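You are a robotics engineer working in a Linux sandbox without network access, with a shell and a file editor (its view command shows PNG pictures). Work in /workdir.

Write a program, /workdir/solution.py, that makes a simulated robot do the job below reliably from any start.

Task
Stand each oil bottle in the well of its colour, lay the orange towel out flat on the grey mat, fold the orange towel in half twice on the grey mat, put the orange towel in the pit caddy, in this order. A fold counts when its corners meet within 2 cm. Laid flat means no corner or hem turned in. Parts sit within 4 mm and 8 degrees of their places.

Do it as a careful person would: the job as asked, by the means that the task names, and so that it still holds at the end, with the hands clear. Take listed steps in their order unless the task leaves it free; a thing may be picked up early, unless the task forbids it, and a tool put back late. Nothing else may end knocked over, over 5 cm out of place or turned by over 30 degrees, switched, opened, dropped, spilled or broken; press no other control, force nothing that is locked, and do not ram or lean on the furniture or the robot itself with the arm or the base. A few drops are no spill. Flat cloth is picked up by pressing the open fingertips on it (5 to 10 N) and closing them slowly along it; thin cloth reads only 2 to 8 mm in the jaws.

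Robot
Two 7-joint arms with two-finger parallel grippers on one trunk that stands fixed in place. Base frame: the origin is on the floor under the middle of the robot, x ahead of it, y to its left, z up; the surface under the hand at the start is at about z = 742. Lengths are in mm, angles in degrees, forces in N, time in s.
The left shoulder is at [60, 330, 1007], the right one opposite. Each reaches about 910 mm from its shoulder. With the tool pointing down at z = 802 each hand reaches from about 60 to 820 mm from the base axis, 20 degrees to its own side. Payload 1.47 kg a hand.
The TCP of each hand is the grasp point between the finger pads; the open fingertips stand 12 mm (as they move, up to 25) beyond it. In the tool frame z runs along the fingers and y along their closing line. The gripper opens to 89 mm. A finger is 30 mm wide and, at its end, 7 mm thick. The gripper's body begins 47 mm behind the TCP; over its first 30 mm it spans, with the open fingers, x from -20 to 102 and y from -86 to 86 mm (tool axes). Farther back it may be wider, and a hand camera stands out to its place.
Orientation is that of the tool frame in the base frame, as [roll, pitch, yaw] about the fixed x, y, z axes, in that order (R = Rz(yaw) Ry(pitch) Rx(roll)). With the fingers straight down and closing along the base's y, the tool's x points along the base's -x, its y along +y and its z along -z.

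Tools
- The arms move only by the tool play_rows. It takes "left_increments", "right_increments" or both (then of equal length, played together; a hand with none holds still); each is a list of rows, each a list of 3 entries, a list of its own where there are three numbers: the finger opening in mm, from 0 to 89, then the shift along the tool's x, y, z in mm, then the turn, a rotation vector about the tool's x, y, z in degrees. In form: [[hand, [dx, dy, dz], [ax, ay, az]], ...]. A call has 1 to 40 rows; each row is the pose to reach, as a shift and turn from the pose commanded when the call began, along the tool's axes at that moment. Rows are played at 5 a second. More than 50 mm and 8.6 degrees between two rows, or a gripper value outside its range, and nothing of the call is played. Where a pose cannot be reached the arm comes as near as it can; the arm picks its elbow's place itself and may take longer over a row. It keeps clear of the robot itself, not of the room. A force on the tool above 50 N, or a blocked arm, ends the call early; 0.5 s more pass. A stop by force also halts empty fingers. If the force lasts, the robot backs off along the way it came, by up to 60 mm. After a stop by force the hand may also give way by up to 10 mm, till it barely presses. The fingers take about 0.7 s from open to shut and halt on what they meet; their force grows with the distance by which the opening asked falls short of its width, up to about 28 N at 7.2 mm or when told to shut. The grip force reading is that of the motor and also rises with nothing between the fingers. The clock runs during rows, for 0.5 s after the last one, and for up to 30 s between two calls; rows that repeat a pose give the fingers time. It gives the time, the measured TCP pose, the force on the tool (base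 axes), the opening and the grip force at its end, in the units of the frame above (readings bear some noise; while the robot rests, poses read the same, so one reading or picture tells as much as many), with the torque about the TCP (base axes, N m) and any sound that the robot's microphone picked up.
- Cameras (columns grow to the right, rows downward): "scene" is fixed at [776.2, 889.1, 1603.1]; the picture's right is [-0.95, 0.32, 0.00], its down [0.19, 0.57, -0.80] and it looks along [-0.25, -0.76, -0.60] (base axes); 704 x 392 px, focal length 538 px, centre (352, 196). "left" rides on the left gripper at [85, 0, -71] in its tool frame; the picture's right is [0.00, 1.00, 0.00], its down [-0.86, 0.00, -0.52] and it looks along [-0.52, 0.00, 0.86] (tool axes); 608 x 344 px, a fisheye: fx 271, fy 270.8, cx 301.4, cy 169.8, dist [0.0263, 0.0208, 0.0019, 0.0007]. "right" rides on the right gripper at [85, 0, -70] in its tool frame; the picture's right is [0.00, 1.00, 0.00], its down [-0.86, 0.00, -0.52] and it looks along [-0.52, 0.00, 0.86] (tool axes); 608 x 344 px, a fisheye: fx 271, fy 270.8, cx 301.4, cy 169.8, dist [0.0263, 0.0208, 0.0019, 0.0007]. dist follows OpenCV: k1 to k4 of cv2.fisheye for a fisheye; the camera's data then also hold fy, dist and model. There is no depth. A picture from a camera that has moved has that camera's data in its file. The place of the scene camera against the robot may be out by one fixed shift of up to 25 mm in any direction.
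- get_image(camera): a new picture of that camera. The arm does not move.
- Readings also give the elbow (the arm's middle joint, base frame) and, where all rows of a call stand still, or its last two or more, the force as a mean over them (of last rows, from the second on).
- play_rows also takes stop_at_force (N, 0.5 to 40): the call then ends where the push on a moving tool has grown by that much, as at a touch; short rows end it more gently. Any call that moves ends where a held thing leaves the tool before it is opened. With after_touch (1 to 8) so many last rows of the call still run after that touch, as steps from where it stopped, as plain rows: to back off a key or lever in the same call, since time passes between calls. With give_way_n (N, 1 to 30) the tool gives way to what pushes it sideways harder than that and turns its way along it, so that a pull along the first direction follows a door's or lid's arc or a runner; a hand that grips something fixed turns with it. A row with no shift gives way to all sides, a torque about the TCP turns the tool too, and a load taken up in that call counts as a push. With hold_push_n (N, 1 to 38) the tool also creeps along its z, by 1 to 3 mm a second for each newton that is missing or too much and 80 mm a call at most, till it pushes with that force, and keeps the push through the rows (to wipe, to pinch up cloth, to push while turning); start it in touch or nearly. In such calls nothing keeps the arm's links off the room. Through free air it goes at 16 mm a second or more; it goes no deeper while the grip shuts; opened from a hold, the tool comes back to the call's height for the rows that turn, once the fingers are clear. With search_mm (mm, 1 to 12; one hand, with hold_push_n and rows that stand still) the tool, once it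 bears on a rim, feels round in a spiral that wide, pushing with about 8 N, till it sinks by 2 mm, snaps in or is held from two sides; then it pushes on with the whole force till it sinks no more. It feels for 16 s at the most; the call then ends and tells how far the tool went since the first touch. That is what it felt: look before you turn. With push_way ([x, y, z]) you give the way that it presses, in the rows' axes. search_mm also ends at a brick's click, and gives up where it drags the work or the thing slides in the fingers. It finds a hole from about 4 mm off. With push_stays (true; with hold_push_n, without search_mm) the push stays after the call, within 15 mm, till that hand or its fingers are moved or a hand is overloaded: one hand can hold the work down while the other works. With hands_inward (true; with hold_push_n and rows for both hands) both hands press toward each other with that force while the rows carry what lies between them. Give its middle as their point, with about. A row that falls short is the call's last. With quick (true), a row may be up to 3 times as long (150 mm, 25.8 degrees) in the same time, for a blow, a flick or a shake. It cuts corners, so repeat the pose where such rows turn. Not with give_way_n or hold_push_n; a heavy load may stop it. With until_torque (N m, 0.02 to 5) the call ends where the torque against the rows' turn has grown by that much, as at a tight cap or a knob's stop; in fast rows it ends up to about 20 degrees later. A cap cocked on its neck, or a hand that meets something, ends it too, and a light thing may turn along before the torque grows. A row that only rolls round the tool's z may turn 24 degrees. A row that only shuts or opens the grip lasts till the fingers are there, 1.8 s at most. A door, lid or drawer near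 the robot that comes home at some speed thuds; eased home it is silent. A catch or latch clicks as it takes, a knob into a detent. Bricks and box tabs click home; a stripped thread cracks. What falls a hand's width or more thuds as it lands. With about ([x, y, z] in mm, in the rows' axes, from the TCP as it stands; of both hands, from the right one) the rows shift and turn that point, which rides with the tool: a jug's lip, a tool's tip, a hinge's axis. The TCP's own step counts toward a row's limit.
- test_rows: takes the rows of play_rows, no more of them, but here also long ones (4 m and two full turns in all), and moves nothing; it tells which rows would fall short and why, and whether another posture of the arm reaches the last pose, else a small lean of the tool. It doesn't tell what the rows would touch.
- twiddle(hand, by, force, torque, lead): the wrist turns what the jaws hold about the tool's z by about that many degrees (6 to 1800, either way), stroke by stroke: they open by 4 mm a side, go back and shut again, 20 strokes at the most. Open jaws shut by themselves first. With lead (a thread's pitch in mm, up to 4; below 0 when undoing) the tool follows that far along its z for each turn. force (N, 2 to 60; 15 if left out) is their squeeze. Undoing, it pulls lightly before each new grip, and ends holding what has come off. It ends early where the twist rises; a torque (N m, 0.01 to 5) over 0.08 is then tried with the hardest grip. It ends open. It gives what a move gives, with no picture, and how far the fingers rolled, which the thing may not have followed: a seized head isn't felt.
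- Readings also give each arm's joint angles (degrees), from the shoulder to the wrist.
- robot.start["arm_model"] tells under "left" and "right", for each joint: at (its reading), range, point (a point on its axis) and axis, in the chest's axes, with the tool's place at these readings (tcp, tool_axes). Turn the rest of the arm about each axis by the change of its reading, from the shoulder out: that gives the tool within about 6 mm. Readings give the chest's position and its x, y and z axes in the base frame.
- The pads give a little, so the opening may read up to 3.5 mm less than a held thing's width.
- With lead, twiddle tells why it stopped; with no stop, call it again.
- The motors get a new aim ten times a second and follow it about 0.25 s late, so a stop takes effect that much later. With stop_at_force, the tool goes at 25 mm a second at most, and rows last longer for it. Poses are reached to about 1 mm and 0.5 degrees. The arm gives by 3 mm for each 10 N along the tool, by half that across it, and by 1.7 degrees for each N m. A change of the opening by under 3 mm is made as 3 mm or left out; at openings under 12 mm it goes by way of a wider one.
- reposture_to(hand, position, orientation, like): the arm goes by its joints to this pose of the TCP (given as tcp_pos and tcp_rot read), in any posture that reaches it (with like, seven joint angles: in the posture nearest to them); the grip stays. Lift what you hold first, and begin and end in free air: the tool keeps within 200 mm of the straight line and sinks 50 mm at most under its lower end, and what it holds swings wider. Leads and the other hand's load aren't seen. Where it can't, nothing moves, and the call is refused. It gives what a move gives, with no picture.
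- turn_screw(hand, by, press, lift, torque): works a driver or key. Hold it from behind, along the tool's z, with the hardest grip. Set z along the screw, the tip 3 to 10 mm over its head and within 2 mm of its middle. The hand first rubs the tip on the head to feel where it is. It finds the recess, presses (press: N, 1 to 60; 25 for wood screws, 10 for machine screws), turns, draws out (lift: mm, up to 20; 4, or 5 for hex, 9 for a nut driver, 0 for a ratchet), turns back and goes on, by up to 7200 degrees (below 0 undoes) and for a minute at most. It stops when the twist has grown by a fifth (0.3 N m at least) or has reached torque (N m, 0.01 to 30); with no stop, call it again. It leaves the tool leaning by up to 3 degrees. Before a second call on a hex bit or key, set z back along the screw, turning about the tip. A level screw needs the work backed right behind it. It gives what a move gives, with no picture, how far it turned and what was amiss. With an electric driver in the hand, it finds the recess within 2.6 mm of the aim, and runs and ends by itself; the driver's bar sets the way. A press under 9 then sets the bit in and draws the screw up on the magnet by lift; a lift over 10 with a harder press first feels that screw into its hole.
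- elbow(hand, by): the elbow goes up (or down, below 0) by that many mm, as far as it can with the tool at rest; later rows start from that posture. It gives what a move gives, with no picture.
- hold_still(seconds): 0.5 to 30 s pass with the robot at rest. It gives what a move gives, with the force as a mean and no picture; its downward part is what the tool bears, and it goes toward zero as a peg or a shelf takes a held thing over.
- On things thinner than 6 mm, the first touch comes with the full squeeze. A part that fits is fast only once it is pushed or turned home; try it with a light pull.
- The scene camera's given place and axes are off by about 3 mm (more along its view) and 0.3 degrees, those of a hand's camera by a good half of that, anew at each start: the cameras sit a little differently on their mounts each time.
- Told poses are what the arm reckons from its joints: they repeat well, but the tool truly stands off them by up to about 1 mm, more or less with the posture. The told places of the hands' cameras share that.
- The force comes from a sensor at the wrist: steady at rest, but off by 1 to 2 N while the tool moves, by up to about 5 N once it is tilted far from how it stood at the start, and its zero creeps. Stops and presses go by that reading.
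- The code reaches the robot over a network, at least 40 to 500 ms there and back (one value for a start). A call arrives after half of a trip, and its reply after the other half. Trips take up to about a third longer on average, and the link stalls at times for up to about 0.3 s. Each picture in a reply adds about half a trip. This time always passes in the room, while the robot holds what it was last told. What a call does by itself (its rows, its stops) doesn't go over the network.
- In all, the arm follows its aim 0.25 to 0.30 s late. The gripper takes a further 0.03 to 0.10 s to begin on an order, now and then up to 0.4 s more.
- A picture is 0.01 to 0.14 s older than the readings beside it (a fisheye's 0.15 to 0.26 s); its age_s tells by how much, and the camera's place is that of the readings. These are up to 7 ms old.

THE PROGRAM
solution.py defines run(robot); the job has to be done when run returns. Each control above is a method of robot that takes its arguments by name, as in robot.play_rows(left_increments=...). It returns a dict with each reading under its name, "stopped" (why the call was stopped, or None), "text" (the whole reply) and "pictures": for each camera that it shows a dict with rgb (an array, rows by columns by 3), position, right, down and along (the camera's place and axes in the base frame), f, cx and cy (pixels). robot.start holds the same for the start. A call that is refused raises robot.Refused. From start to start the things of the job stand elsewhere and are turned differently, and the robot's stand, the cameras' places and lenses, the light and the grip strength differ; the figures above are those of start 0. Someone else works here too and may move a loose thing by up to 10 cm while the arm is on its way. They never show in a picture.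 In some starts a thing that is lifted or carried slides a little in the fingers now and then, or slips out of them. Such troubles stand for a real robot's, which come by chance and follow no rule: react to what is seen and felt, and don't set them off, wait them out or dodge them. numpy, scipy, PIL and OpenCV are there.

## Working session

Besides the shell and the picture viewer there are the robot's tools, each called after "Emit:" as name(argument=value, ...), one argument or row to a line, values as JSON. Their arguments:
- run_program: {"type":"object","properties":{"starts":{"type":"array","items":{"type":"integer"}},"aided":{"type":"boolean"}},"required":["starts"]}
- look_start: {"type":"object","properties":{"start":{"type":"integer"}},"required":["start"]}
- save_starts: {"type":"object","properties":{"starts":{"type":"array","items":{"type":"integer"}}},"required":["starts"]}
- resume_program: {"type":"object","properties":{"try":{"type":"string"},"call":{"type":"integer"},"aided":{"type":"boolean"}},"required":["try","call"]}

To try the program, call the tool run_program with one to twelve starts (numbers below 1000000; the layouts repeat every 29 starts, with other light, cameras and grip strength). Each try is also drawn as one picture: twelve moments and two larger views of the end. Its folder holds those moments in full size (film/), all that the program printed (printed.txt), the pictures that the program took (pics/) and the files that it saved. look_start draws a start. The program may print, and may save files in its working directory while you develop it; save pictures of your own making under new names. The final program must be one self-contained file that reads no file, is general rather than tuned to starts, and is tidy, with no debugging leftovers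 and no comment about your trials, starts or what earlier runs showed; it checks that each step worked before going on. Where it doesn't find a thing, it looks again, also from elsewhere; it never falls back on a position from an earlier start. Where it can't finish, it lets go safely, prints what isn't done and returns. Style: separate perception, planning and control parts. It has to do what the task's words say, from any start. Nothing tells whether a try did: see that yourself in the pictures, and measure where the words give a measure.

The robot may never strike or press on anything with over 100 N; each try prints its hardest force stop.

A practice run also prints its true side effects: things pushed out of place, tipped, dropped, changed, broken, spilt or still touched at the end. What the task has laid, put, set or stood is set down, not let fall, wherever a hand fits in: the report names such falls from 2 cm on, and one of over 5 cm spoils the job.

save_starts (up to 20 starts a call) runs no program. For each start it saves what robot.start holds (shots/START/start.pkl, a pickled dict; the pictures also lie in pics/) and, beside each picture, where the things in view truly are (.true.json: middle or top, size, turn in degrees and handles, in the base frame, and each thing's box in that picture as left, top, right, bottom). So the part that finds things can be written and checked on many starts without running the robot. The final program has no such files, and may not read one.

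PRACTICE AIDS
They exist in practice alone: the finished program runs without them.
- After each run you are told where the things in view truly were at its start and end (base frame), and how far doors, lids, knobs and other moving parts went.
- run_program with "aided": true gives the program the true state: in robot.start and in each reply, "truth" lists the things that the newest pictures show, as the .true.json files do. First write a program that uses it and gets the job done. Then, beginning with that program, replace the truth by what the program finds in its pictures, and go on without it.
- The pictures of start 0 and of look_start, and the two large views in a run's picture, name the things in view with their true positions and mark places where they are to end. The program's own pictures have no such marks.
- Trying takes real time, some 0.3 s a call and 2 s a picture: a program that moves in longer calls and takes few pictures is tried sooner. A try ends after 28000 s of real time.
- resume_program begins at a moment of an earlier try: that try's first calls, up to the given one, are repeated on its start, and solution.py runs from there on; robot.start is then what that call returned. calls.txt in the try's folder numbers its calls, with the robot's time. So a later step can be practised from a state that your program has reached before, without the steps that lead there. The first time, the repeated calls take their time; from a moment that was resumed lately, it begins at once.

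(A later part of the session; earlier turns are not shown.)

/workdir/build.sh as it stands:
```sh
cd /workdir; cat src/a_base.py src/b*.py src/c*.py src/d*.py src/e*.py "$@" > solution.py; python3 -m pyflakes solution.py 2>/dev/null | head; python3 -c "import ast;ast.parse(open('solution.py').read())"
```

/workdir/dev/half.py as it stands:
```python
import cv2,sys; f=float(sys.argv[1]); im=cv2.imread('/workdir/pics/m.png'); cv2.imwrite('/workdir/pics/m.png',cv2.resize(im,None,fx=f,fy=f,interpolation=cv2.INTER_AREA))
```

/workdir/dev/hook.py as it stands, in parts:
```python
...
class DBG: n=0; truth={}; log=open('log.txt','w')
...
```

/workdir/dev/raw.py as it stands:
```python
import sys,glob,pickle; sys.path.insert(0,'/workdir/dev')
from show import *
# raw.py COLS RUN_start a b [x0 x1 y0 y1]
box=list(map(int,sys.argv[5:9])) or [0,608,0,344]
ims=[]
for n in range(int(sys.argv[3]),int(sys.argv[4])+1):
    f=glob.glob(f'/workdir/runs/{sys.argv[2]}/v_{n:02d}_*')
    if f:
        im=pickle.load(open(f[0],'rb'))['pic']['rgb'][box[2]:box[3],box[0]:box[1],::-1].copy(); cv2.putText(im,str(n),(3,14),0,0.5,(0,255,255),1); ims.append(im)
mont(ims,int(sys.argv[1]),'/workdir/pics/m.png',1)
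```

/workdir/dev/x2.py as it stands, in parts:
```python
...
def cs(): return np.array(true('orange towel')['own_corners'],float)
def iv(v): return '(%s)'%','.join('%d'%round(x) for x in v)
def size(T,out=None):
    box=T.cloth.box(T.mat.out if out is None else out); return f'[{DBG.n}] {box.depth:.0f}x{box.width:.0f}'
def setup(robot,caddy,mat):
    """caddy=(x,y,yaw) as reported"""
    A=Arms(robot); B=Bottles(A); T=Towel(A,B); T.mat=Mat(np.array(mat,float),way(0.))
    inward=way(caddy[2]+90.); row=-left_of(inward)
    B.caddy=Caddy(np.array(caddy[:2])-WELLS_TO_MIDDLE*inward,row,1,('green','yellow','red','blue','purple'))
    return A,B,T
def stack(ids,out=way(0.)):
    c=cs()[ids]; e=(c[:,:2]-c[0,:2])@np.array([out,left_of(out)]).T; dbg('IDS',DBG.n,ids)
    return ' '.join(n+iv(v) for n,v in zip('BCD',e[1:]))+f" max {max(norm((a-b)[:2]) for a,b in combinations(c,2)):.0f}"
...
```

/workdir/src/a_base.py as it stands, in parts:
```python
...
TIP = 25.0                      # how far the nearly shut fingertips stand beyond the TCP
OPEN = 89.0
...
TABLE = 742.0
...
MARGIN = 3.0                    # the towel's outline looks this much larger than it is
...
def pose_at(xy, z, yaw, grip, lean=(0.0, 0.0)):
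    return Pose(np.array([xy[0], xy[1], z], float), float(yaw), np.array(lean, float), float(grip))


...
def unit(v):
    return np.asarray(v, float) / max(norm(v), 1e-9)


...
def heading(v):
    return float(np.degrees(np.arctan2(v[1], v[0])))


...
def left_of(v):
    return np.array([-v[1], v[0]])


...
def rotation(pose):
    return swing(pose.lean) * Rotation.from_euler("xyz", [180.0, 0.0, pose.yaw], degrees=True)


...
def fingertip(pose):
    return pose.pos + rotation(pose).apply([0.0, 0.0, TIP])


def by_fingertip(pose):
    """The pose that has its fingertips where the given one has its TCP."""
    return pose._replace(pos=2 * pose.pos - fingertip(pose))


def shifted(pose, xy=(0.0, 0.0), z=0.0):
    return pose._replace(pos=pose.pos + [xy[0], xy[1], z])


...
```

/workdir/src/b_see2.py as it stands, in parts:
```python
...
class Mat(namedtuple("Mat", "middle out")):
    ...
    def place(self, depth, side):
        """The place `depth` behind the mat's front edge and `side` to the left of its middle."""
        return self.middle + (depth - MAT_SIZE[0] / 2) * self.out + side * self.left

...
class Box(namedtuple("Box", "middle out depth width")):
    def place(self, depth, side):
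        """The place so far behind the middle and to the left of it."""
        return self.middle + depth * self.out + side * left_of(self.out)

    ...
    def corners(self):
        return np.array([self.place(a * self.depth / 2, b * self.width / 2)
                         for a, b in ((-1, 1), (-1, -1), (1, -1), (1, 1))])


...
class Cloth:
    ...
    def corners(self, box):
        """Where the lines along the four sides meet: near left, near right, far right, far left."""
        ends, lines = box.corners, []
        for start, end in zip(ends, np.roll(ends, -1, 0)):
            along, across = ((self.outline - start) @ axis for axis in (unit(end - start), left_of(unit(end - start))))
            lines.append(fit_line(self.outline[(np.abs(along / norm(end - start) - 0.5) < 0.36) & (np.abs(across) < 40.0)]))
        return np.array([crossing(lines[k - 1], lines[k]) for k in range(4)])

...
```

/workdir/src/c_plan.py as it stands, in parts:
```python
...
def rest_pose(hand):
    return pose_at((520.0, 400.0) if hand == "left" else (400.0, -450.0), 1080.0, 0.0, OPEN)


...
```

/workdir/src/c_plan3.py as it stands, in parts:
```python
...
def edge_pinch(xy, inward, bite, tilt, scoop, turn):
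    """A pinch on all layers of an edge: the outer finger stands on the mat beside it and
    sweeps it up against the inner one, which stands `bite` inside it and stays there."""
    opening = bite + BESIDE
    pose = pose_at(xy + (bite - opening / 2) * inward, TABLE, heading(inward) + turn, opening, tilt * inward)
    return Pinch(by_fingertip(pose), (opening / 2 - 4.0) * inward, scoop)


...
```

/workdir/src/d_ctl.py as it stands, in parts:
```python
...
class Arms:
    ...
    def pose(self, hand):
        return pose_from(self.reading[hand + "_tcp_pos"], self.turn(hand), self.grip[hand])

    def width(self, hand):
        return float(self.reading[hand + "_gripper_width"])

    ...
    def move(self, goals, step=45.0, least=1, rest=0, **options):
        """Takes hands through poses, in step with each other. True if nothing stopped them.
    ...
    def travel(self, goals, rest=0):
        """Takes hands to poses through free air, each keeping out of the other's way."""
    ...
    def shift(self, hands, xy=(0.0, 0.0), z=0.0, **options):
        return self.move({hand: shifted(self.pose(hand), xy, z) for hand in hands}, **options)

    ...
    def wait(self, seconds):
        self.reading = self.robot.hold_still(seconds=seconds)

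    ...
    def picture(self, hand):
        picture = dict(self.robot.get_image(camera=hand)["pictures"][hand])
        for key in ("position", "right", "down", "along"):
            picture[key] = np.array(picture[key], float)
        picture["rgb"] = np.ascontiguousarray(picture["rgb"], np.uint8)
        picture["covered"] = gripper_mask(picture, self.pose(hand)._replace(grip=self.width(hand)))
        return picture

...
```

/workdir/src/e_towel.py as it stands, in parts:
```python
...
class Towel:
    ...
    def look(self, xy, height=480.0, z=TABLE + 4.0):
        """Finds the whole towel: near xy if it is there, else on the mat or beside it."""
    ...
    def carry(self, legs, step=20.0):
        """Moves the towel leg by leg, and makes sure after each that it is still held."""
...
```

View /workdir/pics/m.png

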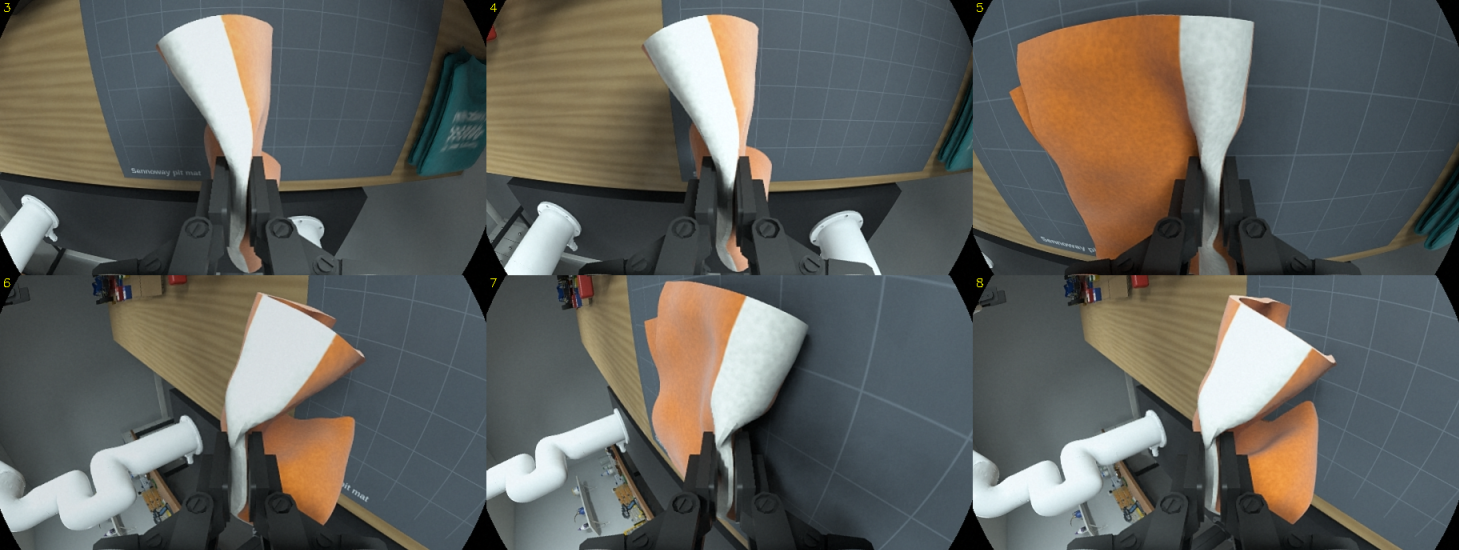

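```bash
cd /workdir; cat > dev/e65.py <<'E'
def ext(g): return TIP-13.*(g/OPEN)**3
def gather(T,xy,yaw,opening,force,rows=5):
    A=T.arms; pose=pose_at(xy,TABLE+ext(opening),yaw,opening)
    A.travel({'left':rest_pose('left'),'right':shifted(pose,z=150.)}); A.move({'right':shifted(pose,z=40.)})
    A.move({'right':shifted(pose,z=-12.)},step=5.,stop_at_force=2.5)
    A.move({'right':A.pose('right')},least=6,hold_push_n=force); p=A.pose('right')._replace(pos=np.array([*xy,A.pose('right').pos[2]]))
    A.move({'right':[shifted(p,z=ext(g)-ext(opening))._replace(grip=g) for g in np.linspace(opening,0,5)[1:]]},least=rows,hold_push_n=force)
    print('z',round(p.pos[2]-ext(opening)-TABLE,1),'->',round(A.pose('right').pos[2]-TIP-TABLE,1),'w',A.width('right'))
def run(robot):
    A,B,T=setup(robot,(631,3,-166),(465,-255))
    T.look(T.mat.place(150,40),330.,TABLE+6)
    c=cs(); o=sorted(range(4),key=lambda i:-c[i,1]); a,b=sorted(o[:2],key=lambda i:c[i,2]); d,cc=sorted(o[2:],key=lambda i:c[i,2]); ids=[a,b,cc,d]
    box=T.cloth.box(T.mat.out); out=box.out; over=left_of(out)
    xy=box.middle+10*out
    print(size(T),*[n+iv(v[:2]-xy) for n,v in zip('ABCD',cs()[ids])])
    gather(T,xy,heading(out),77.,15.)
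    def snap(t):
        A.wait(0.5); A.picture('right'); c=cs()[ids]; o=fingertip(A.pose('right'))*[1,1,0]+[0,0,742]; print(t,*[n+iv(v-o) for n,v in zip('ABCD',c)],A.width('right'))
    def at(y,z,lean=0.): return {'right':by_fingertip(pose_at(xy+y*over,TABLE+z,heading(out),0.,lean*over))}
    snap('shut'); T.carry([at(0,70),at(0,160)],step=12.); snap('hang')
    for lean,end,drag in ((0,0,80),(50,50,80),(50,0,60),(30,30,80)):
        y0=-40
        T.carry([at(y0+80+drag,160,lean)]); snap('  hang')
        T.carry([at(y0+80+drag,115,lean),at(y0+80+0.4*drag,88,lean),at(y0+60,65,lean),at(y0+25,42,(lean+end)/2),at(y0,28 if end else 14,end)],step=12.); snap((lean,end,drag))
        if DBG.n>10: break
        T.carry([at(y0+30,90,lean/2),at(y0+90,160,0)],step=15.)
    p=A.pose('right'); R=rotation(p); up=R.apply([0,1.,0]); up*=np.sign(up[2])
    A.move({'right':p._replace(pos=p.pos+12*up,grip=34.)},least=5); snap('open')
    A.shift(['right'],-40*over,15.,step=8.); A.shift(['right'],z=80.)
    T.look(box.place(0,30),260.,TABLE+12); print(size(T),stack(ids))
E
sh build.sh dev/x2.py dev/e65.py dev/hook.py
```

```text
(no output)
```

Emit:
resume_program(
  try="056_start1",
  call=175,
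  aided=true,
)

```text
start 1: the program ran to its end; ended at 428 s after 74 calls; force stops 0; side effects: none; picture: runs/065_start1/film.png
truly, at the start (base frame, mm): pit caddy middle [631.0, 4.0, 761.0], turned -166.0 degrees; green capped oil middle [564.0, 41.0, 793.0], turned -166.0 degrees; yellow capped oil middle [673.0, 68.0, 792.0], turned -166.0 degrees; red capped oil middle [603.0, -1.0, 793.0], turned -166.0 degrees; blue capped oil middle [618.0, 55.0, 792.0], turned -166.0 degrees; purple capped oil middle [658.0, 13.0, 793.0], turned -166.0 degrees; orange towel middle [323.0, 154.0, 762.0], its own corners [[334.0, 143.0, 743.0], [412.0, 199.0, 751.0], [356.0, 238.0, 776.0], [361.0, 19.0, 743.0]], 25% lying open; grey mat top [465.0, -255.0, 741.0], turned 90.0 degrees; pit caddy top [636.0, -16.0, 745.0], turned 14.0 degrees; red tape gun middle [624.0, 302.0, 769.0], turned 10.0 degrees; brown spares carton right bottom flap middle [499.0, 465.0, 744.0], turned to -0.0 degrees (shut 90.0, open 0.0); brown spares carton back bottom flap middle [495.0, 495.0, 751.0], turned to 0.0 degrees (shut 90.0, open 0.0); brown spares carton right wall middle [582.0, 465.0, 744.0], turned to 2.0 degrees (shut 90.0, open 0.0); brown spares carton back wall middle [582.0, 495.0, 751.0], turned to 178.0 degrees (shut 90.0, open 0.0)
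truly, at the end (base frame, mm): pit caddy middle [631.0, 4.0, 761.0], turned -166.0 degrees; green capped oil middle [672.0, 132.0, 792.0], turned -157.0 degrees; yellow capped oil middle [638.0, 123.0, 792.0], turned -166.0 degrees; red capped oil middle [603.0, 115.0, 792.0], turned -174.0 degrees; blue capped oil middle [569.0, 107.0, 792.0], turned -166.0 degrees; purple capped oil middle [535.0, 98.0, 792.0], turned -166.0 degrees; orange towel middle [376.0, -210.0, 758.0], its own corners [[467.0, -180.0, 744.0], [477.0, -169.0, 752.0], [472.0, -173.0, 758.0], [466.0, -200.0, 745.0]], 26% lying open; grey mat top [465.0, -255.0, 741.0], turned 90.0 degrees; pit caddy top [636.0, -16.0, 746.0], turned 14.0 degrees; brown spares carton back bottom flap middle [495.0, 495.0, 751.0], turned to 0.0 degrees (shut 90.0, open 0.0); brown spares carton back wall middle [582.0, 495.0, 751.0], turned to 178.0 degrees (shut 90.0, open 0.0); red tape gun middle [624.0, 302.0, 769.0], turned 10.0 degrees; brown spares carton back top flap middle [668.0, 495.0, 751.0], turned to 0.0 degrees (shut 90.0, open 0.0); brown spares carton front bottom flap middle [495.0, 635.0, 742.0], turned to 0.0 degrees (shut 90.0, open 0.0); brown spares carton left bottom flap middle [499.0, 665.0, 748.0], turned to 0.0 degrees (shut 90.0, open 0.0); brown spares carton left wall middle [582.0, 665.0, 748.0], turned to 2.0 degrees (shut 90.0, open 0.0)
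truly, parts that move: brown spares carton right bottom flap turns from 90 (shut) to 0 (open) degrees: -0 at the start, -0 to -0 on the way, -0 at the end; brown spares carton back bottom flap turns from 90 (shut) to 0 (open) degrees: 0 at the start, 0 to 0 on the way, 0 at the end; brown spares carton right wall turns from 90 (shut) to 0 (open) degrees: 2 at the start, 2 to 2 on the way, 2 at the end; brown spares carton back wall turns from 90 (shut) to 0 (open) degrees: 178 at the start, 178 to 178 on the way, 178 at the end; brown spares carton back top flap turns from 90 (shut) to 0 (open) degrees: 0 at the start, 0 to 0 on the way, 0 at the end; brown spares carton front bottom flap turns from 90 (shut) to 0 (open) degrees: 0 at the start, 0 to 0 on the way, 0 at the end; brown spares carton left bottom flap turns from 90 (shut) to 0 (open) degrees: 0 at the start, 0 to 0 on the way, 0 at the end; brown spares carton left wall turns from 90 (shut) to 0 (open) degrees: 2 at the start, 2 to 2 on the way, 2 at the end
[2] 197x264 A(73,125) B(84,127) C(85,-130) D(73,-130)
z 4.3 -> 5.3 w 11.2
shut A(77,93,4) B(88,94,8) C(85,-99,7) D(73,-99,3) 11.2
hang A(72,24,62) B(86,44,77) C(86,-17,68) D(77,-14,63) 10.8
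  hang A(73,26,65) B(88,43,79) C(87,-14,70) D(79,-11,64) 10.8
(0, 0, 80) A(80,96,11) B(92,96,15) C(89,67,3) D(81,85,2) 11.2
  hang A(72,16,60) B(85,9,76) C(63,-26,49) D(64,-7,53) 10.8
(50, 50, 80) A(85,94,17) B(99,79,16) C(86,73,2) D(83,87,2) 10.8
  hang A(76,15,59) B(82,11,73) C(64,-23,49) D(63,-9,53) 9.6
(50, 0, 60) A(86,100,15) B(94,88,17) C(85,78,2) D(83,87,6) 9.2
  hang A(86,0,58) B(80,9,70) C(62,-40,53) D(60,-27,53) 7.9
(30, 30, 80) A(104,90,11) B(98,86,16) C(96,59,3) D(96,79,2) 7.9
open A(108,78,10) B(102,74,16) C(97,47,3) D(98,68,2) 33.6
[14] 190x153 B(-5,-4) C(-11,-31) D(-10,-11) max 33
```

```bash
cd /workdir; python dev/raw.py 4 065_start1 3 14; python dev/half.py 0.7
```

```text
(no output)
```

View /workdir/pics/m.png

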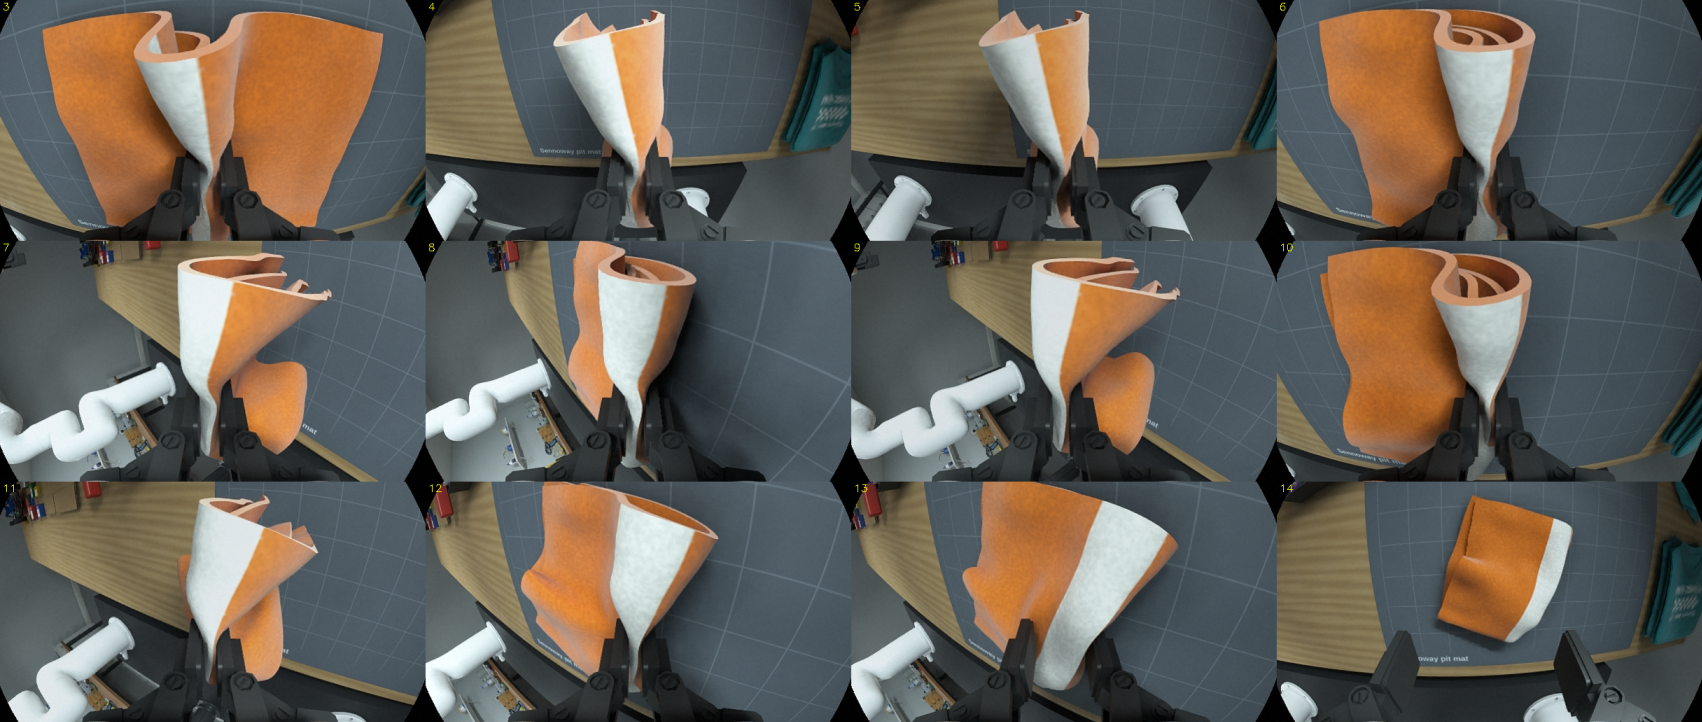

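```bash
cd /workdir; cat > dev/e66.py <<'E'
def order2():
    c=cs(); o=sorted(range(4),key=lambda i:-c[i,1]); a,b=sorted(o[:2],key=lambda i:c[i,2]); d,cc=sorted(o[2:],key=lambda i:c[i,2]); return [a,b,cc,d]
BITE=30.; BACK=100.
ARC=((4,22,-10),(8,40,-45),(30,52,-62),(70,58,-62),(130,56,-62),(185,50,-58),(2*(124-BITE),34,-45))
def run(robot):
    A,B,T=setup(robot,(631,3,-166),(465,-255))
    T.look(T.mat.place(150,40),330.,TABLE+6); ids=order2()
    box=T.cloth.box(T.mat.out); near,far=T.cloth.corners(box)[1:3]; out=unit(far-near); over=left_of(out)
    start=far+MARGIN*over-BACK*out
    pinch=edge_pinch(start,over,BITE,12.,0.01,-90.)
    T.pinch({'right':pinch},12.); print('w',A.width('right'))
    def snap():
        A.wait(0.5); A.picture('right'); c=cs()[ids]; print(iv(fingertip(A.pose('right'))-[*c[0,:2],742]),'C',iv(c[2]-[*c[0,:2],742]),'D',iv(c[3]-[*c[0,:2],742]))
    snap()
    for a,z,s in ARC:
        T.carry([{'right':by_fingertip(pose_at(start+(BITE+a)*over,TABLE+z,pinch.pose.yaw,0.,s*over))}],step=12.); snap()
    p=A.pose('right'); R=rotation(p); axis=R.apply([0,0,1.]); up=R.apply([0,1.,0]); up*=np.sign(up[2])
    A.move({'right':p._replace(pos=p.pos+9*up,grip=28.)},least=5); snap()
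    p=A.pose('right'); A.move({'right':p._replace(pos=p.pos+[0,45,12])},step=8.); snap()
    A.shift(['right'],(0,20),60.)
    T.look(box.place(0,60),260.,TABLE+12); print(size(T),stack(ids))
E
sh build.sh dev/x2.py dev/e66.py dev/hook.py
```

```text
(no output)
```

Emit:
resume_program(
  try="056_start1",
  call=175,
  aided=true,
)

```text
start 1: the program ran to its end; ended at 381 s after 47 calls; force stops 0; side effects: none; picture: runs/066_start1/film.png
truly, at the start (base frame, mm): pit caddy middle [631.0, 4.0, 761.0], turned -166.0 degrees; green capped oil middle [564.0, 41.0, 793.0], turned -166.0 degrees; yellow capped oil middle [673.0, 68.0, 792.0], turned -166.0 degrees; red capped oil middle [603.0, -1.0, 793.0], turned -166.0 degrees; blue capped oil middle [618.0, 55.0, 792.0], turned -166.0 degrees; purple capped oil middle [658.0, 13.0, 793.0], turned -166.0 degrees; orange towel middle [323.0, 154.0, 762.0], its own corners [[334.0, 143.0, 743.0], [412.0, 199.0, 751.0], [356.0, 238.0, 776.0], [361.0, 19.0, 743.0]], 25% lying open; grey mat top [465.0, -255.0, 741.0], turned 90.0 degrees; pit caddy top [636.0, -16.0, 745.0], turned 14.0 degrees; red tape gun middle [624.0, 302.0, 769.0], turned 10.0 degrees; brown spares carton right bottom flap middle [499.0, 465.0, 744.0], turned to -0.0 degrees (shut 90.0, open 0.0); brown spares carton back bottom flap middle [495.0, 495.0, 751.0], turned to 0.0 degrees (shut 90.0, open 0.0); brown spares carton right wall middle [582.0, 465.0, 744.0], turned to 2.0 degrees (shut 90.0, open 0.0); brown spares carton back wall middle [582.0, 495.0, 751.0], turned to 178.0 degrees (shut 90.0, open 0.0)
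truly, at the end (base frame, mm): pit caddy middle [631.0, 4.0, 761.0], turned -166.0 degrees; green capped oil middle [672.0, 132.0, 792.0], turned -157.0 degrees; yellow capped oil middle [638.0, 123.0, 792.0], turned -166.0 degrees; red capped oil middle [603.0, 115.0, 792.0], turned -174.0 degrees; blue capped oil middle [569.0, 107.0, 792.0], turned -166.0 degrees; purple capped oil middle [535.0, 98.0, 792.0], turned -166.0 degrees; orange towel middle [363.0, -157.0, 753.0], its own corners [[444.0, -114.0, 763.0], [445.0, -95.0, 745.0], [456.0, -94.0, 749.0], [450.0, -93.0, 759.0]], 27% lying open; grey mat top [465.0, -255.0, 741.0], turned 90.0 degrees; pit caddy top [636.0, -16.0, 746.0], turned 14.0 degrees; brown spares carton back bottom flap middle [495.0, 495.0, 751.0], turned to 0.0 degrees (shut 90.0, open 0.0); brown spares carton back wall middle [582.0, 495.0, 751.0], turned to 178.0 degrees (shut 90.0, open 0.0); red tape gun middle [624.0, 302.0, 769.0], turned 10.0 degrees; brown spares carton back top flap middle [668.0, 495.0, 751.0], turned to 0.0 degrees (shut 90.0, open 0.0); brown spares carton front bottom flap middle [495.0, 635.0, 742.0], turned to 0.0 degrees (shut 90.0, open 0.0); brown spares carton left bottom flap middle [499.0, 665.0, 748.0], turned to 0.0 degrees (shut 90.0, open 0.0); brown spares carton left wall middle [582.0, 665.0, 748.0], turned to 2.0 degrees (shut 90.0, open 0.0)
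truly, parts that move: brown spares carton right bottom flap turns from 90 (shut) to 0 (open) degrees: -0 at the start, -0 to -0 on the way, -0 at the end; brown spares carton back bottom flap turns from 90 (shut) to 0 (open) degrees: 0 at the start, 0 to 0 on the way, 0 at the end; brown spares carton right wall turns from 90 (shut) to 0 (open) degrees: 2 at the start, 2 to 2 on the way, 2 at the end; brown spares carton back wall turns from 90 (shut) to 0 (open) degrees: 178 at the start, 178 to 178 on the way, 178 at the end; brown spares carton back top flap turns from 90 (shut) to 0 (open) degrees: 0 at the start, 0 to 0 on the way, 0 at the end; brown spares carton front bottom flap turns from 90 (shut) to 0 (open) degrees: 0 at the start, 0 to 0 on the way, 0 at the end; brown spares carton left bottom flap turns from 90 (shut) to 0 (open) degrees: 0 at the start, 0 to 0 on the way, 0 at the end; brown spares carton left wall turns from 90 (shut) to 0 (open) degrees: 2 at the start, 2 to 2 on the way, 2 at the end
w 12.8
(-83,-227,5) C (6,-256,18) D (-4,-253,13)
(-90,-216,19) C (-5,-252,27) D (-15,-252,10)
(-87,-213,40) C (0,-243,46) D (-5,-244,32)
(-88,-191,52) C (2,-209,72) D (-5,-218,60)
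(-86,-152,58) C (-3,-106,43) D (-10,-129,38)
(-84,-92,56) C (3,-57,37) D (-8,-73,33)
(-84,-36,51) C (5,-3,38) D (-6,-18,33)
(-85,-33,34) C (2,1,25) D (-6,-17,23)
(-84,-39,40) C (4,2,19) D (-5,-19,28)
(-85,5,52) C (5,2,17) D (-1,-19,21)
[13] 191x137 B(11,1) C(5,2) D(-1,-19) max 23
```

```bash
cd /workdir; cat runs/066*/printed.txt; python dev/raw.py 4 066_start1 3 14; python dev/half.py 0.7
```

```text
w 12.8
(-83,-227,5) C (6,-256,18) D (-4,-253,13)
(-90,-216,19) C (-5,-252,27) D (-15,-252,10)
(-87,-213,40) C (0,-243,46) D (-5,-244,32)
(-88,-191,52) C (2,-209,72) D (-5,-218,60)
(-86,-152,58) C (-3,-106,43) D (-10,-129,38)
(-84,-92,56) C (3,-57,37) D (-8,-73,33)
(-84,-36,51) C (5,-3,38) D (-6,-18,33)
(-85,-33,34) C (2,1,25) D (-6,-17,23)
(-84,-39,40) C (4,2,19) D (-5,-19,28)
(-85,5,52) C (5,2,17) D (-1,-19,21)
[13] 191x137 B(11,1) C(5,2) D(-1,-19) max 23
```

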